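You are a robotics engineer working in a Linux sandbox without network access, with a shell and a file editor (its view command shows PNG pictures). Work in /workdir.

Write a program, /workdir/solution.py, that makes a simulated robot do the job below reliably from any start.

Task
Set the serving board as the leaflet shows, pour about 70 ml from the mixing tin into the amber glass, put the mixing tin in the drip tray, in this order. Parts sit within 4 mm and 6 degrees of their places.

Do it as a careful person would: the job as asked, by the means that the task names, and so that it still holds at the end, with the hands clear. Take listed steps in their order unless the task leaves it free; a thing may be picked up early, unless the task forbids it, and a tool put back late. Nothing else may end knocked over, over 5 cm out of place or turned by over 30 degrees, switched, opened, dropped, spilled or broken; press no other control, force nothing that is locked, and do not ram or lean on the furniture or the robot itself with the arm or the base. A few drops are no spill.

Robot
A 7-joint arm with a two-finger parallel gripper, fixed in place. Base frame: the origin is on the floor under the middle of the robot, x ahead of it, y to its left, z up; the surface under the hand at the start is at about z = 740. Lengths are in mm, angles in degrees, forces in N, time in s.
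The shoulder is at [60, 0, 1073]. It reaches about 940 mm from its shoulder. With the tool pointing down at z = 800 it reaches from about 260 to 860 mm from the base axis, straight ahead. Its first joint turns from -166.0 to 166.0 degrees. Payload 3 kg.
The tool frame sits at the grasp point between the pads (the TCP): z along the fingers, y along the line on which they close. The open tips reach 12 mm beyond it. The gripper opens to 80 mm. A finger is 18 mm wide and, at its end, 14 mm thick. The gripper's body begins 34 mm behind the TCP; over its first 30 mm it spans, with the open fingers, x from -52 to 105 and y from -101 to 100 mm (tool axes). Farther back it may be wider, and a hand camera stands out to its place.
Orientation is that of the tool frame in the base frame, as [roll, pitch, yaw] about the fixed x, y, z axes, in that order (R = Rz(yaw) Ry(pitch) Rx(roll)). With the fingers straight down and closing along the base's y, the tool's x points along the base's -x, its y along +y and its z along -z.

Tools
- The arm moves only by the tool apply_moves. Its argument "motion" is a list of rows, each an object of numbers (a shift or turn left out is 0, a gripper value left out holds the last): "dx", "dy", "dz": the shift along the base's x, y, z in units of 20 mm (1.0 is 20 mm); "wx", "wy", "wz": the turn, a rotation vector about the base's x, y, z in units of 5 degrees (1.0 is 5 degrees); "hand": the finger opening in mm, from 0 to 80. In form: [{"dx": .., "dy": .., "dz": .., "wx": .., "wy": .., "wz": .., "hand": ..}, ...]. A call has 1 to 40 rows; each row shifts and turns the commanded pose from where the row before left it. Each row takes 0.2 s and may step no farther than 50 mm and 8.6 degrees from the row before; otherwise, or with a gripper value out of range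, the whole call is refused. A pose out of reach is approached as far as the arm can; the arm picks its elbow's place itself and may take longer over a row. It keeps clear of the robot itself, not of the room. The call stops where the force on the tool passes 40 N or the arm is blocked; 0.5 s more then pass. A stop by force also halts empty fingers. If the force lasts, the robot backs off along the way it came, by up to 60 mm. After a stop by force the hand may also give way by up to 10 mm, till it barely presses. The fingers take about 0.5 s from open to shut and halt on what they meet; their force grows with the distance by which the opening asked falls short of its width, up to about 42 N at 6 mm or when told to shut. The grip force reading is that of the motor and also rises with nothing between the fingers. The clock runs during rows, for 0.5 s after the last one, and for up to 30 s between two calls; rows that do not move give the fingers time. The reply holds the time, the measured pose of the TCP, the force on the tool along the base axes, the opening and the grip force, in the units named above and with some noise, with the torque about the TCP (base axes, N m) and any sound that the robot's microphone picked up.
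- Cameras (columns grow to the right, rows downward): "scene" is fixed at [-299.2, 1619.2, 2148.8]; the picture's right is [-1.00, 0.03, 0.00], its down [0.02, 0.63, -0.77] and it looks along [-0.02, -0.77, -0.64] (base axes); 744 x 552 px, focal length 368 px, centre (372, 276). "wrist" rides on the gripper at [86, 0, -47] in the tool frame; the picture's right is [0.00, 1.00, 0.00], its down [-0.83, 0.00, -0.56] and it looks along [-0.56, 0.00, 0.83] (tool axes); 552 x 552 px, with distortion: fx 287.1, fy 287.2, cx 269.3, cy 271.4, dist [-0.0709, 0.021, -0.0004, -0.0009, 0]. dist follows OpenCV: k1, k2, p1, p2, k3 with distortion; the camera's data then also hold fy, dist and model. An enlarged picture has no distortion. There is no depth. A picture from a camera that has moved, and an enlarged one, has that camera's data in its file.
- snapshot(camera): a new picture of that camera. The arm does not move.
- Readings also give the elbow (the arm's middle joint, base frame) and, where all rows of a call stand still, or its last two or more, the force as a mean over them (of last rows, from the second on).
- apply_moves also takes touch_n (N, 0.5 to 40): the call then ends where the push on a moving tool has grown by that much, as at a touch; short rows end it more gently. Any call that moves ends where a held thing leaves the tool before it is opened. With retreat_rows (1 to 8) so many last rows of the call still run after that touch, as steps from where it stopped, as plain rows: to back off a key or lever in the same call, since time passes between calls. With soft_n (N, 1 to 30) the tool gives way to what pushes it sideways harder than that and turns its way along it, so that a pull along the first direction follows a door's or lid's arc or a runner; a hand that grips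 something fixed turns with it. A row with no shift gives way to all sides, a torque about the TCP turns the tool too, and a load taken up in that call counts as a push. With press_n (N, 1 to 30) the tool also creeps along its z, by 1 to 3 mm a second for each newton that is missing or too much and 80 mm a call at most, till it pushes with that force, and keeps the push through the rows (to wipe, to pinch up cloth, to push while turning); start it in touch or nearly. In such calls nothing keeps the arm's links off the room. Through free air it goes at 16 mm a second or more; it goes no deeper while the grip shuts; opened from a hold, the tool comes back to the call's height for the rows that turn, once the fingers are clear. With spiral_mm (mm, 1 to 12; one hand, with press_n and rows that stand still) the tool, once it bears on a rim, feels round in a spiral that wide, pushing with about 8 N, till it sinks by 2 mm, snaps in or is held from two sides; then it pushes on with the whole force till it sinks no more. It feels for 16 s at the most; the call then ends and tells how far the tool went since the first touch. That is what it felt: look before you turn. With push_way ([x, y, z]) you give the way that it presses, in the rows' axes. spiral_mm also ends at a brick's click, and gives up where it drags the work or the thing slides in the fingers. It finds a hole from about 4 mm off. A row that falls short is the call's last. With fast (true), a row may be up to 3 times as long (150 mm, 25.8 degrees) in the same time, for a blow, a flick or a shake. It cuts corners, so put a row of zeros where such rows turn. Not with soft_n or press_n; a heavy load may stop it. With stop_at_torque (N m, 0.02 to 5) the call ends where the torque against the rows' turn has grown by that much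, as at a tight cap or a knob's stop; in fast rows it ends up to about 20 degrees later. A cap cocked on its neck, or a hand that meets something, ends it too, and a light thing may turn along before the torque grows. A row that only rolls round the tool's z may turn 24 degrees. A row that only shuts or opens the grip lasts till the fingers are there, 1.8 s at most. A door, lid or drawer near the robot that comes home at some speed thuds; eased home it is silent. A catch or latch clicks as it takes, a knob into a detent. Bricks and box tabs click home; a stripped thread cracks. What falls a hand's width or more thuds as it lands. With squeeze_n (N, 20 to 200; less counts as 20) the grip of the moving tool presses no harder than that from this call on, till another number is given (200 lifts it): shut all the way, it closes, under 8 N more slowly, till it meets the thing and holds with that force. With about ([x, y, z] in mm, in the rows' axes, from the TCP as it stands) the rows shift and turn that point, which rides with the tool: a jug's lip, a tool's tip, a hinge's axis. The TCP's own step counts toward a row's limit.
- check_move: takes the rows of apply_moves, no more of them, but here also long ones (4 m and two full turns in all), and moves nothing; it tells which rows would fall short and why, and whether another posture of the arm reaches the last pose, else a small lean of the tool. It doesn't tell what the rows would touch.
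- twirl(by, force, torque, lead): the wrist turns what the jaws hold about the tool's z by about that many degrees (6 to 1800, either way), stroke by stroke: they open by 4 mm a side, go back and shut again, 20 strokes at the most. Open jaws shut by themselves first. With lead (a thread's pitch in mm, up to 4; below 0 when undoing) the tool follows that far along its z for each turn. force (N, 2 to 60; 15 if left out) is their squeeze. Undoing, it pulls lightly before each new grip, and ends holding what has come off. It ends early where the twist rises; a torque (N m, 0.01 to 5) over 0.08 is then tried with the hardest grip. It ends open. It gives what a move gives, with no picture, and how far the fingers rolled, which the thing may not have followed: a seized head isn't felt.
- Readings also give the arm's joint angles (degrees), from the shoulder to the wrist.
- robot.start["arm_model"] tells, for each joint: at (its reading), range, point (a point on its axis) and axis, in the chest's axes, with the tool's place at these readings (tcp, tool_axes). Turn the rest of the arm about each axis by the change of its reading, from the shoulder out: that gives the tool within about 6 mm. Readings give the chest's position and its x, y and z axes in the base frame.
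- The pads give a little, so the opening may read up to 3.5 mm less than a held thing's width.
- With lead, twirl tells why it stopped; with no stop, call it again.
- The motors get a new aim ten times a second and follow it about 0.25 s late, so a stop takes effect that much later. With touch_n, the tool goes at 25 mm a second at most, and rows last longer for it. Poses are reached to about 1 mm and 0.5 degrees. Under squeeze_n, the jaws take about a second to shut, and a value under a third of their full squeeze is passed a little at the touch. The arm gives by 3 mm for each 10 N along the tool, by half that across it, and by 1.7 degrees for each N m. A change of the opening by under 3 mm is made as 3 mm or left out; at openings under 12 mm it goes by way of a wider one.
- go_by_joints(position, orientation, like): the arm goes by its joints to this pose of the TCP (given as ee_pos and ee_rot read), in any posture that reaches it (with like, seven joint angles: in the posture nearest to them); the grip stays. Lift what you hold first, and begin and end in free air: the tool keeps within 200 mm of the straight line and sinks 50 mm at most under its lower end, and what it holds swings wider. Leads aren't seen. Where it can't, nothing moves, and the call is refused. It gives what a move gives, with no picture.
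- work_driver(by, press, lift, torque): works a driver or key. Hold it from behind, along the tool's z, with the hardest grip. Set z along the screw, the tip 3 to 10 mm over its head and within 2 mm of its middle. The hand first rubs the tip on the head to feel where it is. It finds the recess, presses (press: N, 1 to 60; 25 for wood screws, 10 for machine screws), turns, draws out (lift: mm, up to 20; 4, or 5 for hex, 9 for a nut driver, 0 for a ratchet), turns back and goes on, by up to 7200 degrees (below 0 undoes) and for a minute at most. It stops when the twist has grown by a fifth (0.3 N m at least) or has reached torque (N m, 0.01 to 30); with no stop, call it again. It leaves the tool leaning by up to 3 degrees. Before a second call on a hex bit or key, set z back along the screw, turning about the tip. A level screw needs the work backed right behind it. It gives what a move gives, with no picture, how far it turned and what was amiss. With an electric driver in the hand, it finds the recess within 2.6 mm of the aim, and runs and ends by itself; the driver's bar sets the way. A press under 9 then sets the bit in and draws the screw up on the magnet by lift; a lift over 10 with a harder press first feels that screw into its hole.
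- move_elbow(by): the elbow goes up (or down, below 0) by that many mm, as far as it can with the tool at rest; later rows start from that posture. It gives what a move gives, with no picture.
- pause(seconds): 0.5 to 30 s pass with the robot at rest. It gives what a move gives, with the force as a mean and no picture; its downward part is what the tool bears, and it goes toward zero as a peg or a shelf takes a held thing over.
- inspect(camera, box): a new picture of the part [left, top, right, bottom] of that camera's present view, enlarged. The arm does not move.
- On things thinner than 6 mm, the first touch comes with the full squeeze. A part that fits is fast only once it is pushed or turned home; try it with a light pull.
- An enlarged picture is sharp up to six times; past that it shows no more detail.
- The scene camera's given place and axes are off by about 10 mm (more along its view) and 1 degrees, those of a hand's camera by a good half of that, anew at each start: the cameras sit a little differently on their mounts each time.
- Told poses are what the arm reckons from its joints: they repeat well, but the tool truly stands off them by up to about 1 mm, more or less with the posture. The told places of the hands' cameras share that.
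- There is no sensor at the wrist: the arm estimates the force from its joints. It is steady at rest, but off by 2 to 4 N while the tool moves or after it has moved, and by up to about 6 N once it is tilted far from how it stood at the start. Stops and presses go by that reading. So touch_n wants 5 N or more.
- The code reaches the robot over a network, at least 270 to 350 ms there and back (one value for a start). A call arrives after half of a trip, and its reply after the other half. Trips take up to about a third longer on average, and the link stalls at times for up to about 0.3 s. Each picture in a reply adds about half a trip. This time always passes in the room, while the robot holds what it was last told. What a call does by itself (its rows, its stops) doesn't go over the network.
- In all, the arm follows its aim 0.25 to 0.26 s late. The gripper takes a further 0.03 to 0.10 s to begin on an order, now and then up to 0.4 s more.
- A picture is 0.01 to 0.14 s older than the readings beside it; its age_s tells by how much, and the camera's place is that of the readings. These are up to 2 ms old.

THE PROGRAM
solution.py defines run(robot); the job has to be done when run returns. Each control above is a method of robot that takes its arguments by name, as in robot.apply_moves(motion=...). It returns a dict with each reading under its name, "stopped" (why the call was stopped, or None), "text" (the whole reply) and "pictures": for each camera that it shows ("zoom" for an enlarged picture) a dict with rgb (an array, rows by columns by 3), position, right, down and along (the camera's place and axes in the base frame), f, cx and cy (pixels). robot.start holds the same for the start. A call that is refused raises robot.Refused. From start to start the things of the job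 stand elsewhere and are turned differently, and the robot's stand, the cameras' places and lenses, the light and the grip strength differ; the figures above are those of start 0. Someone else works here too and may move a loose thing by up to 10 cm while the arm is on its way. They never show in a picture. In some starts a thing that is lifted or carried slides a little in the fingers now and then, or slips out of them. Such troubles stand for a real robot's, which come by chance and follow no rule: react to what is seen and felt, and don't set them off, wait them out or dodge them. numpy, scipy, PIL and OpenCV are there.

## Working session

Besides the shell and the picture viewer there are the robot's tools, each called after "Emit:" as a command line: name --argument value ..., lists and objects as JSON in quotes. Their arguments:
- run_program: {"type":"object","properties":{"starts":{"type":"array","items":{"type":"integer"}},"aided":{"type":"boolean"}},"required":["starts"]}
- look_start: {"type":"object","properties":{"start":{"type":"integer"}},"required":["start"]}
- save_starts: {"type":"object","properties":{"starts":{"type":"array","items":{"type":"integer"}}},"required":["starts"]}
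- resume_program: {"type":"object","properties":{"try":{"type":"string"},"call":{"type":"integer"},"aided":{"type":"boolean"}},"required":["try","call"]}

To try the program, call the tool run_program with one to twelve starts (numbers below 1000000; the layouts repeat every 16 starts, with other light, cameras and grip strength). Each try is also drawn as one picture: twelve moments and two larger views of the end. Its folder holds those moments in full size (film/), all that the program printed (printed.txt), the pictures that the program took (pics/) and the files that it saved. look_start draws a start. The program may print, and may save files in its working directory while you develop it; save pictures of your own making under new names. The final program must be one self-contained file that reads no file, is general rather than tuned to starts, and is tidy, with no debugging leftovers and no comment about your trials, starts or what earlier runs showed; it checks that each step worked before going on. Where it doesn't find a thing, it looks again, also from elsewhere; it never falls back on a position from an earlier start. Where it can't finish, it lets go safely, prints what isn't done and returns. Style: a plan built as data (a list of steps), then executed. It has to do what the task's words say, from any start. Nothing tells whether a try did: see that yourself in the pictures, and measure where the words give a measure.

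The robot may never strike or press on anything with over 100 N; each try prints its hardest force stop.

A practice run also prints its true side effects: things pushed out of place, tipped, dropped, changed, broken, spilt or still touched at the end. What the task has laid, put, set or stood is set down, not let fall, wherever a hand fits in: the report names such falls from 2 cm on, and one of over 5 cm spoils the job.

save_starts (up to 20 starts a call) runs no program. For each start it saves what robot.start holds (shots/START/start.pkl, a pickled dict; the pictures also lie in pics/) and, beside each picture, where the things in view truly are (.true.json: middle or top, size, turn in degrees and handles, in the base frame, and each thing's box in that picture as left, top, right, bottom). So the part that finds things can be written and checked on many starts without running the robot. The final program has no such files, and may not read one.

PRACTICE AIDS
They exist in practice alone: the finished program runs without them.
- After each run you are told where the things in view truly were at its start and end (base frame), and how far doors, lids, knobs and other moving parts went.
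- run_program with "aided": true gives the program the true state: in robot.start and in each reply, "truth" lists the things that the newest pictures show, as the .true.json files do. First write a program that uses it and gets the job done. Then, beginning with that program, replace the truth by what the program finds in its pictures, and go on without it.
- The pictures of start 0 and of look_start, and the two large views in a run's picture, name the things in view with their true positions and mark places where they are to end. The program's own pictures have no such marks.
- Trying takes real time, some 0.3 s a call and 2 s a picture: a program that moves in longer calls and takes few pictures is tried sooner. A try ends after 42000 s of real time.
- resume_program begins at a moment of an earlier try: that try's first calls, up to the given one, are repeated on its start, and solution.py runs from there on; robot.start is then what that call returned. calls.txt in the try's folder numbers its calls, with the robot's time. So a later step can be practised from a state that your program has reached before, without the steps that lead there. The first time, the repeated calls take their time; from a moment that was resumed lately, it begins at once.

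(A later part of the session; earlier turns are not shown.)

```bash
cd /workdir && cat dev/hooks.py dev/force_ice.py dev/mk.sh dev/lib.py dev/replay.py dev/pics.py dev/held5.py
```

```text
# ---- practice hooks ----
import pickle as _pk, time as _tm, traceback as _tb
_NAMES={'serving board':'board','garnish lime':'lime','cone strainer':'strainer'}
_LOG=[]; _ST={'truth':[], 't':0, 'tag':'', 'n':0}
np.set_printoptions(precision=1,suppress=True,linewidth=200)
def _true(name,near):
    base=name.rstrip(' 0123456789'); c=[t for t in _ST['truth'] if _NAMES.get(t['name'],t['name'])==base and 'centre' in t]
    return min(c,key=lambda t:np.linalg.norm(np.array(t['centre'])-near)) if c else None
def _cmp(name,thing):
    mid=kind_of(name).middle(thing); t=_true(name,mid)
    return '' if t is None else f" err {mid-t['centre']} yaw {wrap(thing.yaw-t['yaw'],90):.0f} tilt {t['tilt']}"
_F=None; _print=print
def _file():
    global _F
    _F=_F or open('trace.txt','w'); return _F
def _say(*a): _print(f"   [{_ST['t']:.0f}|{_ST['n']}]",*a,flush=True,file=_file())
def print(*a):
    _print(*a,flush=True,file=_file())
    if not str(a[0]).startswith('Done'): _print(f"[{_ST['t']:.0f}|{_ST['n']}]",*a)
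class _Proxy:
    def __init__(s,r): s.r=r; s.start=r.start; s.Refused=r.Refused
    def __getattr__(s,k):
        f=getattr(s.r,k)
        def g(**kw):
            r=f(**kw); _ST['n']+=1; _ST['truth']=r.get('truth',_ST['truth']); _ST['t']=r.get('t',_ST['t']); _ST['last']=r
            if k=='go_by_joints': _say('joints',np.round(_ST.get('j',[0]*7)),np.round(r['joint angles']),np.round(np.subtract(r['ee_pos'],kw['position']),1))
            _ST['j']=r.get('joint angles',_ST.get('j'))
            if r.get('stopped'): _say('stopped:',r['stopped'][8:60],r.get('contact_force'),r.get('ee_pos'))
            if r.get('sound'): _say('sound',r['sound'])
            return r
        return g
def _wrap(cls,name,after=None,before=None):
    f=getattr(cls,name)
    def g(self,*a,**k):
        old=_ST['tag']; _ST['tag']=name if name!='picture' else old
        if before: before(self,*a,**k)
        try: r=f(self,*a,**k)
        finally: _ST['tag']=old
        if after: after(self,r,*a,**k)
        return r
    setattr(cls,name,g)
def _pic(s,v,*a,**k):
    p=dict(list(_ST['last']['pictures'].values())[-1]); p['rgb']=cv2.imencode('.jpg',p['rgb'],[cv2.IMWRITE_JPEG_QUALITY,97,cv2.IMWRITE_JPEG_SAMPLING_FACTOR,cv2.IMWRITE_JPEG_SAMPLING_FACTOR_444])[1]
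    _LOG.append(dict(tag=_ST['tag'],n=_ST['n'],t=_ST['t'],pic=p,hiding=v.hiding,mount=s.mount,truth=_ST['truth'],reading={k:x for k,x in s.arm.reading.items() if k not in('pictures','truth')},
        things={k:t.row for k,t in s.things.items()},hold=s.hold and (s.hold.name,s.hold.lean,s.hold.offset.copy(),s.held().row)))
_wrap(Scene,'picture',_pic)
_wrap(Scene,'survey',lambda s,r:_say('survey mount',s.mount,{k[:3]+k[-2:]:round(t.score,2) for k,t in s.things.items()}))
_wrap(Scene,'examine',lambda s,r,n:_say('examine',n,f'{s[n].score:.2f}',s[n].row,_cmp(n,s[n])))
_wrap(Scene,'confirm',lambda s,r,n,v,**k:_say('confirm',n,f'{r.score:.2f}',r.row,_cmp(n,r)))
_wrap(Scene,'check_hold',lambda s,r:_say('hold',r,s.hold.offset,round(s.hold.lean,1),'op',s.arm.opening,s.arm.reading['gripper_force'],'top',s.held().top,_cmp(s.hold.name,s.held())))
_wrap(Scene,'check_neighbours')
_wrap(Worker,'take',before=lambda w,h,p:_say('take',h.name,h.offset,'lean',round(p.lean),'turn',round(w.planner.turn(p)),'lie',h.lie))
_wrap(Worker,'volume_in_tin',lambda w,r:_say('volume',round(r,1)))
_wrap(Worker,'tip',before=lambda w,h,s,v,k:_say('tip turn',round(wrap(h-w.arm.linkage.bearing(w.scene['strainer'].top))),s,round(tilt_keeping(v),1),round(tilt_keeping(k),1)))
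_wrap(Worker,'put')
_wrap(Arm,'pinch',lambda a,r,o:_say('pinch',a.opening,a.reading['gripper_force']))
def _ice(w,r,step):
    g=_true(step.onto,w.scene[step.onto].top); b=w.scene['board']
    if g: _say('ice',[(list(np.round((np.array(t['centre'])-g['centre'])@turned(b.yaw,0.).T,1).tolist()),round(wrap(t['yaw']-b.yaw,90)),t['tilt']) for t in _ST['truth'] if t['name']=='ice block' and apart(t['centre'],g['centre'])<25])
_wrap(Worker,'right_ice',_ice); _wrap(Worker,'drop')
def _stack(s,n,g,h):
    tg=_true(n,g.top)
    if not tg: return ''
    c=sorted([t for t in _ST['truth'] if t['name']=='ice block' and apart(t['centre'],tg['centre'])<25 and abs(t['centre'][2]-tg['centre'][2])<60],key=lambda t:t['centre'][2])
    return ' true '+' '.join('%.0f,%.0f/%.0f'%(*(np.subtract(t['centre'],tg['centre'])@turned(h,0.).T)[:2],wrap(t['yaw']-h,90)) for t in c)
def _tb_(s,r,n):
    h=s['board'].yaw; _say('block down',f'{r.score:.2f}','%.1f,%.1f/%.0f'%(*(r.top@turned(h,0.).T)[:2],wrap(r.yaw-h,90))+_stack(s,n,s[n],h))
_wrap(Scene,'top_block',_tb_)
_wrap(Scene,'ice_ahead',lambda s,r:_say('block held %.1f'%r+_stack(s,s.hold.name,s.held(),s.arm.pose.heading)))
def _tu(a,r,g): h=pose_of(*a.measured()); _say('true_up',_ST['n']-_ST['n0'],'%.2f %.2f'%(h.lean-g.lean,h.roll),h.point-g.point)
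_wrap(Arm,'true_up',_tu,before=lambda a,g:_ST.update(n0=_ST['n']))
_wrap(Worker,'let_go',before=lambda w:_say('release',w.scene.held().top,_cmp(w.scene.hold.name,w.scene.held()),'j',np.round(w.arm.reading['joint angles'][:3])))
PLAN=[replace(s,skill=getattr(Worker,s.skill.__name__)) for s in PLAN]
_wrap(Worker,'__init__',lambda w,r,robot:_ST.update(w=w))
_run=run
def _side_views(w):
    G=w.scene['amber glass'].top; K=w.arm.linkage; _ST['tag']='glass side'; n=0
    for da in (180,130,230,90,270):
        hd=K.bearing(G)+da; p=Pose(G+UP*110+250*level(hd)-tool_axes(hd,-20.)@CAMERA_AT,hd,-20.)
        if n<3 and K.ease([p,p.raised_to(1050)])>3: w.arm.travel(p); w.scene.picture(G-UP*85,130.); n+=1
    w.rise()
def run(robot):
    global PLAN
    PLAN=[s for i,s in enumerate(PLAN) if i in STEPS]
    try:
        _run(_Proxy(robot))
        if 16 in STEPS and not _ST['w'].scene.hold: _side_views(_ST['w'])
    except Exception: _tb.print_exc(); print(_tb.format_exc())
    finally: _pk.dump(_LOG,open('log.pkl','wb'))
_tu0=Arm.true_up; _rng=np.random.default_rng(int(_tm.time()))
def _bad(a,g):
    off=level(_rng.uniform(0,360))*_rng.uniform(2.5,4.5); g=replace(g.shifted(off),heading=g.heading+_rng.choice([0,1,1])*_rng.uniform(-30,30)); a.move(g)
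Arm.true_up=_bad
#!/bin/bash
# mk.sh            -> clean solution ; mk.sh 'range(12)' [extra.py] -> with hooks
cd /workdir; cat src/*.py > solution.py
if [ -n "$1" ]; then cat dev/hooks.py $2 >> solution.py; echo "STEPS=list($1)" >> solution.py; fi
python -m py_compile solution.py && wc -l solution.py
import glob,sys,pickle,time
for f in sorted(glob.glob('/workdir/src/*.py')): exec(compile(open(f).read(),f,'exec'))
import truth
from PIL import Image
np.set_printoptions(precision=1,suppress=True,linewidth=220)
from data import *
import os
def view_of(r,mount):
    R=Rotation.from_euler('xyz',r['ee_rot'],degrees=True).as_matrix(); p=np.array(r['ee_pos'])
    return View(list(r['pictures'].values())[-1] if r['tag']!='start' else r['pictures']['wrist'],[p+b@R.T for b in hand_bodies(r['opening'])],mount)
def mount_of(n,log):
    f=f'/workdir/runs/{n}/mount.npy'
    if not os.path.exists(f): np.save(f,fit_mount([view_of(r,np.zeros(6)) for r in log if r['tag']=='survey']))
    return np.load(f)
NAMES={'serving board':'board','garnish lime':'lime','cone strainer':'strainer','ice block':'ice'}
def truth_of(log,upto=None):
    T={};ice=[]
    for r in log[:upto]:
        I=[t for t in r['truth'] if t['name']=='ice block']
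        if len(I)>=len(ice): ice=I
        for t in r['truth']:
            if 'centre' in t: T[NAMES.get(t['name'],t['name'])]=t
            elif 'top' in t and 'drip tray' not in T: T['drip tray']=dict(centre=[*t['top'][:2],746.],size=[110,110,12],yaw=t['yaw'],tilt=0,foot_top_z=[740,752])
    return T,ice
def top_of(t): return at_height(t['centre'],t['foot_top_z'][1])
import sys; sys.path.insert(0,'/workdir/dev')
from pics import *
import pickle
class FakeRobot:
    Refused=RuntimeError
    def __init__(s,n):
        k=int(n.split('start')[1])%16; s.start=pickle.load(open(f'/workdir/shots/{k}/start.pkl','rb'))
def scene_at(n,call):
    log=[r for r in load(n) if r['n']<=call]; w=Worker(FakeRobot(n)); s=w.scene; r=log[-1]
    s.things={k:thing_of(v) for k,v in r['things'].items()}; s.mount=r['mount']
    last=max(i for i,x in enumerate(log) if x['tag']=='survey'); first=last
    while first and log[first-1]['tag']=='survey': first-=1
    views=[]
    for x in log[first:last+1]:
        if 'dist' in x['pic']: x=dict(x,mount=s.mount); views.append(rec_view(x))
    now=s.things; nxt=[x for x in load(n) if x['n']>log[last]['n'] and 'board' in x['things']]
    s.things={k:thing_of(v) for k,v in nxt[0]['things'].items()} if nxt else now
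    s.map_clutter(views); s.things=now
    w.arm.reading=r['reading']; w.arm.aim=w.arm.measured()
    if r['hold']: s.hold=Hold(*r['hold'][:3])
    return w
def show_room(s,*without,file='/workdir/dev/v.png'):
    h=s.room(*without).heights; im=cv2.applyColorMap(np.clip((h-735)*1.5,0,255).astype(np.uint8),cv2.COLORMAP_JET); im[h==0]=40; im[(h==0)&s.table]=90
    cv2.imwrite(file,cv2.resize(im[::-1],None,fx=1.3,fy=1.3,interpolation=cv2.INTER_NEAREST))
import sys; sys.path.insert(0,'/workdir/dev')
from lib import *
def rec_view(r):
    p=dict(r['pic']); p['rgb']=cv2.imdecode(p['rgb'],1); return View(p,r['hiding'],r['mount'])
def draw(v,thing,kind,col):
    im=v.rgb
    for u in v.pixels(thing.points(np.vstack(kind.lines)[:,:3])): cv2.circle(im,(int(round(u[0]*4)),int(round(u[1]*4))),6,col,-1,cv2.LINE_AA,2)
def thing_of(row): return Thing(np.array(row[:3]),row[3],row[4])
if __name__=='__main__':
    ims=[]
    for a in sys.argv[1:]:
        n,ns=a.split(':'); log=load(n)
        for r in log:
            if str(r['n']) in ns.split(',') or r['tag'] in ns.split(','):
                v=rec_view(r); v.rgb=v.rgb.copy(); v.rgb[v.clear==0]//=2
                if r['hold'] and r['tag']=='check_hold': draw(v,thing_of(r['hold'][3]),kind_of(r['hold'][0]),(255,0,255))
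                im=cv2.resize(v.rgb,(400,400),interpolation=cv2.INTER_AREA); cv2.putText(im,f"{n[4:]} {r['n']} {r['tag']}",(4,14),0,.5,(0,255,255)); ims.append(im)
    grid(ims[:16],4); print(len(ims))
import pickle,numpy as np
from scipy.ndimage import maximum_filter1d
D=pickle.load(open('/tmp/D.pkl','rb'))
for cap in (.25,.35,.5):
  for w,o in ((12,12),(16,12),(20,12),(16,16)):
    out=''
    for lean in (40,30,20):
        E=[]
        for L,c,t,xs,p,n,k in D:
            if L!=lean: continue
            q=np.minimum(np.sqrt(p),cap); s=np.array([q[i:i+w].mean()-q[i-o:i].mean() for i in range(o,len(q)-w)])
            E.append(xs[o+s.argmax()]+14.5-t)
        E=np.array(E); m=np.median(E); out+=f' | L{lean} med {m:.1f} sd {np.median(abs(E-m))*1.48:.2f} bad {(abs(E-m)>1.6).sum()}/{len(E)}'
    print(cap,w,o,out)
```

```bash
cd /workdir && for s in 34 36 40 41 42 43 44 45 46 47; do echo "== $s"; grep -E "block (down|held)" runs/030_start$s/trace.txt | sed 's/^ *//; s/block //' | cut -c1-90 | head -70; done | head -230
```

```text
== 34
[233|123] down 1.27 1.1,0.4/0 true 1,1/0
[282|153] down 1.37 -1.4,0.7/0 true 1,1/0 -1,1/-1
[332|186] down 1.25 1.4,0.7/0 true -1,1/0 -1,1/-1 1,1/1
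[372|211] down 1.45 -0.0,0.7/0 true -0,1/0
[440|257] down 1.39 1.8,0.4/0 true -0,1/0 2,1/0
[490|293] down 1.33 1.8,0.4/2 true -0,1/0 2,1/0 2,1/1
== 36
[212|112] down 1.02 0.4,0.4/-2 true 1,1/0
[262|142] down 1.12 0.0,0.0/0 true 1,1/0 0,0/0
[326|185] down 1.03 -0.7,0.7/2 true 1,1/0 1,0/-1 -1,1/1
[370|213] down 1.27 -0.4,-0.4/0 true 0,0/-1
[413|242] down 1.10 -5.7,-0.0/0 true 0,0/-1 -5,1/0
[470|266] held -0.5 true -1,1/3 -1,1/2
[498|283] down 1.25 -0.4,-0.4/2 true -1,-1/3 -1,-1/3
[548|314] down 1.16 1.4,-0.0/-0 true -1,-1/3 -1,-1/3 1,-0/-0
== 40
[221|123] down 1.27 -0.3,-0.4/1 true -1,-1/-0
[274|157] down 1.46 -1.8,-0.4/1 true 0,0/-0 -1,-0/1
[328|194] down 1.26 1.8,-0.3/1 true 0,0/-0 -3,-0/1 1,0/1
[388|234] down 1.31 1.1,-0.3/1 true 1,-1/-0
[451|271] down 1.10 0.3,3.2/1 true 1,-1/-0 -0,3/-0
[510|294] held -3.5 true -4,-0/-4 -4,-0/-3
[522|300] held 2.2 true 3,-1/-3 1,-0/-2
[534|306] held 2.5 true 2,-1/-3 2,-1/-2
[546|312] held 5.5 true 6,-0/-1 5,-1/-1
[559|318] held -0.2 true -1,2/-0 -1,2/1
[589|335] down 1.30 -0.7,1.4/-1 true -1,1/-0 -1,1/-0
[636|363] down 1.07 0.7,-2.1/3 true -1,1/-0 -1,1/-0 1,-2/2
== 41
[221|117] down 1.16 -3.6,-1.2/0 true -4,-1/0
[277|140] held 1.2 true 0,0/-0
[288|146] held 3.8 true 5,0/-0
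[301|152] held 3.8 true 4,-0/-2
[314|158] held -6.2 true -5,-2/-1
[327|164] held -3.2 true -1,-1/1
[340|170] held -4.8 true -1,0/1
[353|176] held 4.2 true 5,0/1
[366|182] held 4.5 true 6,-1/-0
[379|188] held -5.2 true -5,-2/-0
[392|194] held -3.8 true -3,1/2
[405|200] held 4.0 true 5,0/1
[416|206] held -4.2 true -4,1/-0
[428|212] held 3.5 true 4,-0/-1
[440|218] held 2.0 true 3,-0/-1
[465|234] down 1.04 -3.6,-0.5/-1 true -4,-0/-1
[522|258] held -2.5 true -1,0/2
[534|264] held -3.0 true -3,0/2
[547|270] held 2.8 true 4,1/1
[558|276] held 4.5 true 5,0/2
[572|282] held 1.5 true 2,-1/-0
[599|299] down 1.13 -2.5,-0.9/-2 true -3,0/-1
[662|332] down 1.13 -3.8,2.0/2 true -3,-1/0 -4,3/2
[718|356] held 0.0 true 0,0/4 0,0/5
[745|373] down 1.06 -0.5,-1.7/5 true -1,-1/4 -0,-1/5
[804|397] held -1.5 true -1,-1/-0 -1,-1/-0
[817|403] held 2.8 true 3,-0/-1 3,-0/-1
[828|409] held 0.2 true 1,-0/-2 1,-0/-1
[855|425] down 1.06 -1.5,-0.6/-3 true -1,0/-2 -1,-1/-2
[908|455] down 1.29 -2.7,-3.0/1 true -1,0/-2 -1,-1/-2 -2,-3/1
[963|477] held -2.5 true -2,-0/3 -2,1/3 -2,1/4
[978|483] held 5.5 true 6,-1/1 6,-0/1 6,-0/2
[991|489] held -1.5 true -1,-1/-1 -1,-1/-1 -1,-1/-0
[1003|495] held 0.5 true 2,-1/-1 2,-1/-0 2,-1/-0
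[1031|512] down 1.07 -2.2,-0.6/-3 true -2,-1/-1 -2,-1/-1 -2,-1/-0
[1090|547] down 1.00 4.2,-1.7/-3 true 4,-2/-3
[1146|571] held 8.0 true 6,0/-1
[1157|577] held 1.5 true 0,0/-1
[1169|583] held 0.8 true -1,1/-1
[1195|599] down 1.25 -0.5,-2.4/-2 true -1,-2/-2
[1237|625] down 1.07 -0.8,-2.1/0 true -1,-2/-2 -1,-2/-1
[1299|665] down 1.09 2.4,-0.5/0 true -1,-2/-2 -1,-1/-1 2,1/0
== 42
[307|156] down 1.15 0.4,0.3/1 true 1,1/0
[350|183] down 1.36 0.3,-7.2/1 true 1,1/0 0,-7/1
[407|205] held 3.0 true 3,-1/-1 3,-0/-0
[419|211] held -1.2 true -1,0/-0 -2,-0/1
[448|228] down 1.28 1.5,0.5/-3 true 1,1/-4 1,1/-3
[508|266] down 1.19 -0.7,0.1/1 true 1,1/-4 1,-0/-3 0,0/0
[567|306] down 1.20 0.0,0.0/1 true 0,0/0
[611|336] down 1.12 -1.9,-3.3/-1 true 0,0/0 -2,-4/-1
[676|359] held 4.5 true 6,0/3 6,0/-0
[688|365] held 4.5 true 6,0/4 6,0/-0
[700|371] held 7.0 true 0,0/2 0,0/-2
[711|377] held 2.8 true -5,0/2 -5,0/-2
[723|383] held 2.8 true -4,-0/2 -4,-0/-2
[735|389] held 4.5 true -2,-0/3 -2,-0/-2
[748|395] held 7.0 true -1,-1/3 -1,-1/-2
[760|401] held 2.5 true -4,-1/4 -4,-1/-1
[772|407] held 0.2 true -8,1/5 -7,1/3
[801|423] down 1.25 6.3,-1.0/1 true 7,-1/5 6,-2/2
[858|445] held -4.2 true -1,2/10 -1,2/9
[869|451] held 6.2 true 4,1/6 4,1/5
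[881|457] held -6.0 true -4,-0/-0 -4,-0/-1
[893|463] held -7.2 true 8,-1/-1 8,-1/-1
[906|469] held 3.0 true 3,-1/-1 3,-1/-1
[918|475] held -0.5 true -1,1/-1 -1,1/-1
[1054|541] down 1.20 0.1,0.7/9 true 0,1/9 0,1/9
[1120|566] held 6.2 true 6,0/-1 6,-0/-2
[1133|572] held -2.2 true -1,0/0 -1,0/0
[1146|578] held 8.8 true 2,0/0 2,0/-1
[1159|584] held 8.5 true 2,-1/-1 2,-1/-1
[1172|590] held 4.8 true 1,-0/2 1,-0/2
[1184|596] held 2.5 true -3,-1/2 -2,-0/1
[1198|602] held -3.5 true -1,-1/3 -1,-1/1
[1211|608] held 3.8 true -1,0/2 -1,-1/2
[1224|614] held 9.5 true 6,0/2 6,0/2
[1237|620] held 4.5 true 0,0/2 1,-0/2
[1250|626] held 2.2 true -4,-1/2 -4,-1/2
[1452|725] down 1.12 -0.3,-6.4/-39 true -1,-4/-39 -1,-6/-39
[1516|749] held -6.8 true 1,3/-30 1,3/-29
[1528|755] held -8.5 true 2,3/-31 2,3/-31
[1539|761] held -10.0 true 7,1/-31 6,0/-30
[1550|767] held -10.0 true 3,3/-30 4,-1/-30
[1561|773] held 4.5 true 6,0/-29 7,-3/-30
[1572|779] held 3.8 true 7,1/-31 7,-3/-31
[1583|785] held 5.8 true 6,-1/-31 6,-4/-29
[1594|791] held -10.0 true 6,2/-31 6,-1/-29
[1606|797] held 2.5 true 6,3/-31 5,2/-28
[1617|803] held 4.5 true 7,0/-31 6,0/-29
[1628|809] held 3.8 true 7,1/-30 6,2/-28
[1639|815] held -10.0 true 3,1/-32 3,1/-29
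[1650|821] held 3.2 true 6,2/-31 6,2/-28
[1662|827] held 9.2 true 2,2/-31 2,3/-29
[1731|864] down 1.21 -2.9,-2.8/-29 true -2,-2/-31 -3,-3/-29
[1787|886] held 0.0 true -0,-1/-4 -0,-1/-3
[1854|923] down 1.28 -1.8,-0.1/-5 true -1,0/-4 -1,0/-3
[1913|945] held 8.2 true 2,0/-2 3,1/-2
[1925|951] held 5.5 true 0,0/-2 -1,1/-2
[1937|957] held 5.5 true -1,0/-2 -1,0/-2
[1950|963] held -1.8 true -8,1/-2 -8,1/-2
[1964|969] held -0.5 true -7,-0/-2 -7,-0/-2
[2044|1010] down 1.41 -7.4,0.8/-3 true -7,-0/-3 -8,1/-3
[2104|1050] down 1.17 2.5,-0.0/7 true -7,-0/-3 -8,-1/-2 3,-0/7
[2169|1071] held 2.2 true 1,-0/-4 1,-0/-4 0,0/-3
[2182|1077] held 1.0 true 9,-0/-3 1,1/-1 0,0/-0
[2215|1095] down 1.17 0.0,0.0/1 true -8,0/-2 -1,1/-1 0,0/1
== 43
[218|121] down 0.98 -0.7,0.0/0 true -1,1/0
[275|149] down 1.24 -0.8,-7.4/0 true -1,1/0 -0,-7/0
[328|171] held 3.8 true 4,-1/-2 4,-1/-1
[340|177] held 1.8 true 1,-0/-3 1,-0/-3
[353|183] held -3.0 true -3,-1/-1 -2,-0/-1
[365|189] held 1.8 true 2,-1/-5 2,-1/-5
[379|195] held -3.8 true -3,-2/-3 -3,-2/-3
[392|201] held 1.8 true 3,-1/-4 3,-1/-3
[404|207] held 3.0 true 3,-1/-1 3,-1/0
[417|213] held -1.8 true -1,-1/-3 -1,-1/-3
[457|232] down 1.20 1.7,-0.5/-2 true 1,-0/-3 1,-0/-2
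[531|279] down 1.21 0.4,0.3/0 true 1,-0/-3 1,-0/-2 0,1/-1
[576|306] down 1.20 0.6,-2.2/0 true -1,-2/0
[612|330] down 0.98 -0.8,-1.4/0 true -0,-3/0 -2,-1/-1
[660|364] down 1.08 6.1,0.7/2 true -1,-2/0 -2,-1/-1 5,0/2
[715|388] held 3.0 true 3,0/0 3,0/0 3,0/0
[728|395] held -1.2 true -1,-0/-1 -1,-0/-1 -1,-0/-2
[756|413] down 0.98 -0.8,-0.7/-0 true -1,-1/-2 -1,-1/-2 -1,-1/-2
== 44
[222|115] down 1.00 0.0,0.7/-2 true 0,0/0
[271|143] down 1.22 -1.1,-1.0/0 true 0,0/0 -0,-1/0
[332|184] down 1.18 -4.7,-4.4/2 true 3,1/-1 1,2/-1 -4,-5/0
[396|209] held 7.2 true 5,-1/-4 5,-1/-4 5,-1/-3
[408|215] held 2.0 true 2,1/-2 2,0/-1 3,0/-1
[420|221] held -6.5 true -7,1/-2 -8,0/-1 -8,0/-0
[432|227] held -6.5 true -7,-0/-1 -8,-0/-1 -9,-0/-0
[444|233] held -7.0 true -5,-0/-5 -8,-0/-4 -9,-0/-3
[457|239] held -4.2 true -4,-1/-5 -5,-0/-5 -6,-1/-3
[469|245] held -7.2 true -6,-1/-5 -8,-0/-3 -8,-1/-1
[482|251] held 0.2 true 1,-0/-6 0,0/-4 -1,0/-2
== 45
[248|134] down 1.24 -0.1,2.5/1 true 0,3/-0
[298|165] down 1.10 2.2,0.5/-1 true -1,2/-0 5,0/1
[363|207] down 1.24 -1.5,-0.6/-1 true -1,2/-0 4,-0/1 -1,-1/-0
[478|269] down 1.35 0.4,1.0/1 true 1,1/-0
[540|311] down 1.15 0.4,-3.6/-1 true 0,1/-0 -0,-4/-0
[594|335] held 2.2 true 2,1/-2 2,1/-1
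[606|341] held 0.2 true -0,1/-2 -1,1/-1
[632|358] down 1.20 -0.6,0.8/-1 true -1,1/-1 -1,1/-0
[679|389] down 1.05 -1.0,1.2/1 true -1,1/-1 -2,1/-0 -1,1/1
== 46
[222|121] down 1.30 0.0,0.7/1 true -1,1/-0
[269|149] down 1.34 1.8,2.4/-1 true -1,1/-0 2,2/-1
[329|171] held 1.0 true 1,-0/2 1,-0/2
[352|187] down 1.28 -1.8,-1.0/3 true -2,-1/3 -1,-1/2
[435|235] down 1.36 2.2,1.4/-1 true -2,-1/3 -1,-1/2 3,1/-2
[487|270] down 1.41 4.3,0.6/1 true 5,1/-0
[540|292] held 7.0 true 5,0/0
[552|298] held 5.0 true 4,-0/-1
[564|304] held 7.2 true 7,-0/-1
[576|310] held -7.5 true -8,1/-2
[589|316] held 4.5 true 4,-1/-1
[602|322] held 3.8 true 3,1/1
[615|328] held -7.2 true -8,0/-1
[626|334] held -2.8 true -3,1/0
[638|340] held 3.0 true 2,1/0
[651|346] held -5.0 true -5,-0/1
[663|352] held -6.0 true -7,1/2
[675|358] held 5.8 true 6,0/1
[687|364] held -3.0 true -4,1/0
[700|370] held 4.8 true 4,1/0
[728|387] down 1.23 4.2,-0.1/0 true 4,-0/1
[785|411] held -4.0 true -5,1/1
[796|417] held 6.8 true 7,-1/1
[808|423] held -6.2 true -7,1/-1
[819|429] held 5.5 true 5,0/0
[831|435] held -5.8 true -6,1/0
[842|441] held 5.5 true 5,0/0
[853|447] held -3.5 true -4,0/-1
[865|453] held 5.8 true 5,1/2
[876|459] held -6.8 true -8,0/2
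[888|465] held 6.0 true 4,-0/-1
[900|471] held -7.2 true -8,0/1
[911|477] held 6.8 true 5,0/0
[922|483] held 5.2 true 5,1/1
[934|489] held -3.8 true -7,1/1
[959|506] down 1.33 -7.1,0.2/1 true -8,-1/2
[1010|526] held 1.5 true -1,-0/-2
[1022|532] held 5.0 true 5,-1/-4
[1033|538] held 4.8 true 6,0/1
[1045|544] held -7.0 true -8,-2/2
[1057|550] held -6.8 true -8,0/2
[1068|556] held 5.5 true 6,0/1
[1080|562] held -6.0 true -6,-0/2
[1091|568] held 5.0 true 4,-0/2
[1103|574] held -3.2 true -3,-0/2
[1114|580] held 5.5 true 4,-0/1
[1126|586] held -3.0 true -2,0/2
[1138|592] held 3.5 true 3,0/1
[1151|598] held -4.5 true -5,-0/2
[1164|604] held 1.8 true 8,-0/2
[1191|619] down 1.33 1.2,7.4/3 true 2,7/2
```

```bash
cd /workdir && cat dev/shake0.py dev/rock0.py; ls runs | tr '\n' ' '; for d in runs/021* runs/022*; do echo == $d; cut -c1-170 $d/printed.txt | head -70; done
```

```text
import traceback as _tb
def run(robot):
    try: _go(robot)
    except Exception: print(_tb.format_exc()[-500:])
def _setup(robot,glass='soda glass'):
    class R:
        start=dict({'chest position':[0,0,1073.],'chest axes':np.eye(3),'ee_pos':[0,0,0],'ee_rot':[0,0,0]},arm_model=_MODEL); Refused=robot.Refused
        def __getattr__(s,k): return getattr(robot,k)
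    arm=Arm(R()); arm.wait(0.5); arm.aim=arm.measured(); T=robot.snapshot(camera='wrist')['truth']
    g=[t for t in T if t['name']==glass][0]; b=[t for t in T if t['name']=='serving board'][0]
    G=np.array(g['centre']); H=b['yaw']+90*round(wrap(arm.linkage.bearing(G)+180-b['yaw'])/90)
    p=Hold(glass,0.,20*UP).pose_for(G+70*UP,H); arm.grip(78); arm.travel(p.shifted(40*UP)); arm.feel_down(p.point[2]); arm.grip(0); arm.move(p.shifted(200*UP),speed=100.); arm.move(replace(arm.pose,point=arm.linkage.at_reach(arm.pose.point,540.)),speed=100.)
    robot.snapshot(camera='wrist'); arm.wait(0.5)
    def state(tag):
        T=arm.reading['truth']; g=[t for t in T if t['name']==glass][0]; pt,A=arm.measured(); A=A*[1,-1,-1]
        cs=sorted([t for t in T if t['name']=='ice block' and np.linalg.norm(np.subtract(t['centre'],g['centre']))<50],key=lambda t:np.subtract(t['centre'],g['centre'])@A[:,2])
        print(tag.ljust(14),'  '.join('%+.0f,%+.0f/%+.0f'%(*(np.subtract(t['centre'],g['centre'])@A)[:2],wrap(t['yaw']-arm.pose.heading,90)) for t in cs),'| g',g['tilt'],np.round((g['centre']-pt)@A).astype(int).tolist())
    def rows(steps,**k):
        arm.reading=robot.apply_moves(motion=[dict(dx=float(s[0]/20),dy=float(s[1]/20)) for s in steps],**k); arm.aim=(arm.aim[0]+np.sum(steps,0),arm.aim[1])
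        if arm.reading['stopped']: print(arm.reading['stopped'][:60]); arm.aim=arm.measured()
    P=arm.pose; X,Y=level(P.heading),level(P.heading+90)
    def tilt(a,wait=0.5):
        arm.aim=arm.measured(); arm.move(replace(P,lean=a),spin=20.); arm.wait(wait); state(f'tilt {a}')
    def jerk(D,v,tw=0.,**k):
        r=np.array([.2,.4,.6,.8,1]); arm.aim=arm.measured(); arm.move(replace(P.shifted(-1.5*D*v),heading=P.heading-1.5*tw),speed=100.)
        arm.reading=robot.apply_moves(motion=[dict(dx=float(D[0]*v*s/20),dy=float(D[1]*v*s/20),wz=float(tw*s/5)) for s in r],**k); arm.aim=arm.measured()
        state(f'jerk {D@X:.0f},{D@Y:.0f} {v} {tw:.0f}')
    return arm,P,state,tilt,jerk,X,Y

import traceback as _tb, pickle as _pk
_PICS=[]
def run(robot):
    try: _go(robot)
    except Exception: print(_tb.format_exc()[-500:])
    _pk.dump(_PICS,open('pics.pkl','wb'))
def _setup(robot,glass='soda glass',lean=30.):
    class R:
        start=dict({'chest position':[0,0,1073.],'chest axes':np.eye(3),'ee_pos':[0,0,0],'ee_rot':[0,0,0]},arm_model=_MODEL); Refused=robot.Refused
        def __getattr__(s,k): return getattr(robot,k)
    arm=Arm(R()); arm.wait(0.5); arm.aim=arm.measured(); T=robot.snapshot(camera='wrist')['truth']; K=arm.linkage
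    g=[t for t in T if t['name']==glass][0]; b=[t for t in T if t['name']=='serving board'][0]
    G=np.array(g['centre']); hold=[h for h in top_holds(glass) if h.lean==lean][0]
    p=max((hold.pose_for(G+70*UP,b['yaw']+90*k) for k in (1,3)),key=lambda p:K.ease([p,p.raised_to(1050)]))
    arm.grip(78); arm.travel(p.shifted(40*UP)); assert not arm.feel_down(p.point[2]); arm.settle(p); arm.grip(0); arm.move(p.raised_to(1060),speed=100.)
    P=Pose(K.at_reach(arm.pose.point,560.),K.bearing(p.point)+90*np.sign(wrap(p.heading-K.bearing(p.point))),lean); print('ease',K.ease([replace(P,lean=lean+d) for d in (-35,0,35)]))
    arm.move(P,speed=100.)
    def state(tag,pic=False):
        r=robot.inspect(camera='wrist',box=[126,230,426,530]) if pic else arm.reading
        T=r['truth']; g=[t for t in T if t['name']==glass][0]; pt,A=arm.measured(); A=hold.frame(A)
        if pic: _PICS.append(dict(pic=r['pictures']['zoom'],truth=T,reading={k:arm.reading[k] for k in('ee_pos','ee_rot','opening')},hold=(hold.name,hold.lean,hold.offset)))
        cs=sorted([t for t in T if t['name']=='ice block' and np.linalg.norm(np.subtract(t['centre'],g['centre']))<50],key=lambda t:np.subtract(t['centre'],g['centre'])@A[:,2])
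        print(tag.ljust(14),'  '.join('%+.0f,%+.0f/%+.0f'%(*(np.subtract(t['centre'],g['centre'])@A)[:2],wrap(t['yaw']-P.heading,90)) for t in cs),'| g',g['tilt'],np.round((g['centre']-pt)@A).astype(int).tolist())
    X,Y=level(P.heading),level(P.heading+90)
    def rock(a,n,rows,**k):
        arm.aim=arm.measured(); t=np.arange(1,2*n*rows+1)/rows*np.pi
        s=arm.follow([replace(P,lean=lean+a*np.sin(x)) for x in t],**k); 
        if s: print(s[:60])
        state(f'rock {a} {n} {rows}',True)
    def jerk(D,v,**k):
        r=np.array([.2,.4,.6,.8,1]); arm.aim=arm.measured(); q=P.shifted(-1.5*D*v); arm.move(q,speed=100.)
        arm.follow([q.shifted(D*v*s) for s in np.cumsum(r)]); state(f'jerk {D@X:.0f},{D@Y:.0f} {v}',True)
    state('start',True)
    return arm,P,state,rock,jerk,X,Y
002_start0 003_start0 004_start0 005_start0 006_start1 007_start1 008_start1 009_start0 009_start2 009_start3 009_start7 010_start17 010_start20 010_start21 010_start22 010_start24 010_start25 010_start26 010_start27 010_start28 010_start29 010_start30 010_start31 011_start17 011_start31 012_start17 012_start19 012_start20 012_start21 012_start26 012_start27 012_start31 012_start38 013_start0 013_start1 013_start3 013_start7 014_start0 014_start2 014_start3 014_start5 015_start0 015_start2 015_start3 015_start5 016_start0 016_start3 016_start5 017_start0 017_start1 017_start21 017_start27 017_start3 017_start7 018_start1 018_start21 018_start7 019_start0 019_start3 019_start7 020_start0 020_start1 020_start5 020_start7 021_start21 022_start21 023_start0 023_start7 024_start0 024_start16 024_start23 024_start7 025_start21 026_start0 026_start7 027_start3 028_start0 029_start2 029_start4 029_start6 029_start8 030_start34 030_start36 030_start40 030_start41 030_start42 030_start43 030_start44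 030_start45 030_start46 030_start47 == runs/021_start21
start          +0,+3/+10  -0,+5/-0  +0,-6/-1 | g 0 [1, 0, -51]
tilt 3         +1,+3/+10  -0,+4/-0  +0,-6/-1 | g 3 [1, 1, -51]
tilt 5         +0,+4/+10  -0,+5/-0  +1,-6/-1 | g 5 [0, 0, -51]
tilt 6         +0,+4/+10  -0,+5/-0  +1,-5/-1 | g 6 [0, 0, -51]
tilt 7         -0,+3/+10  -4,+4/+1  -4,-5/-0 | g 7 [0, 1, -50]
tilt 8         -0,+4/+10  -5,+4/+1  -5,-5/-0 | g 8 [0, 0, -51]
tilt 10        +0,+4/+11  -5,+4/+1  -4,-5/-0 | g 10 [1, 0, -50]
tilt 14        -0,+4/+11  -5,+4/+1  -8,+1/+1 | g 14 [0, 0, -50]
tilt 20        -6,+0/+11  -8,+0/-0  -9,-0/+2 | g 20 [1, 0, -50]
tilt 0         -6,-0/+10  -8,-0/-1  -9,-1/+1 | g 1 [0, 1, -50]
stop 20        -6,-0/+10  -8,-0/-0  -8,-0/+1 | g 0 [0, 1, -50]
stop 28        -7,+0/+10  -8,+0/-0  -9,+0/+1 | g 0 [1, 0, -50]
Traceback (most recent call last):
  File "solution.py", line 1693, in run
    try: _go(robot)
         ~~~^^^^^^^
  File "solution.py", line 1718, in _go
    rows([-X*v*s for s in (.2,.4,.6,.8,1,1)]); state(f'stop {v}'); arm.move(P,speed=60.)
                                                                   ~~~~~~~~^^^^^^^^^^^^^
  File "solution.py", line 265, in move
    raise Trouble(f"a move ended early ({stopped})")
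<run_path>.Trouble: a move ended early (the arm fell short)

== runs/022_start21
start          -0,+5/-0  +1,-6/-1 | g 0 [0, 0, -50]
shake y 20     -1,-3/-0  -0,-9/-3 | g 0 [0, 0, -50]
shake y 30     -1,-6/+1  -0,-4/+2 | g 0 [1, 0, -50]
shake y 40     -2,+5/+1  -3,+4/-4 | g 0 [0, 0, -50]
shake y 50     -1,+3/+4  -1,+4/+2 | g 0 [0, 0, -50]
shake x 30     -1,+1/+3  -1,+1/+3 | g 0 [1, 0, -51]
shake x 40     -6,-2/+9  -7,-3/+23 | g 0 [1, 1, -51]
shake x 50     -6,+2/+1  -6,-0/+26 | g 0 [1, 0, -50]
tilt -22       +7,+0/+3  +6,+1/+25 | g 22 [1, 0, -50]
tilt 0         +8,+0/+3  +6,+0/+24 | g 0 [1, 0, -50]
stop 20        +8,+0/+3  +6,+0/+24 | g 0 [1, 0, -50]
stop 28        +9,-0/+3  +7,-0/+24 | g 0 [1, 0, -50]
stop 36        +4,+1/+3  +2,+1/+24 | g 0 [0, 0, -50]
stop 44        -3,+1/+3  -6,+2/+24 | g 0 [1, 0, -51]
tilt 22        -8,-1/+2  -7,-2/+22 | g 22 [1, 0, -50]
tilt 0         -8,+0/+2  -7,-1/+21 | g 0 [1, 0, -50]
shake x 50     -6,+2/+4  -6,+0/+16 | g 0 [1, 0, -50]
shake x 80     -6,+2/+2  -6,+1/+7 | g 0 [1, 0, -51]
shake y 80     -1,+7/+1  -2,+6/-6 | g 0 [0, 0, -51]
shake x 120    -3,+2/-26  +3,-1/-5 | g 0 [1, -1, -50]
```

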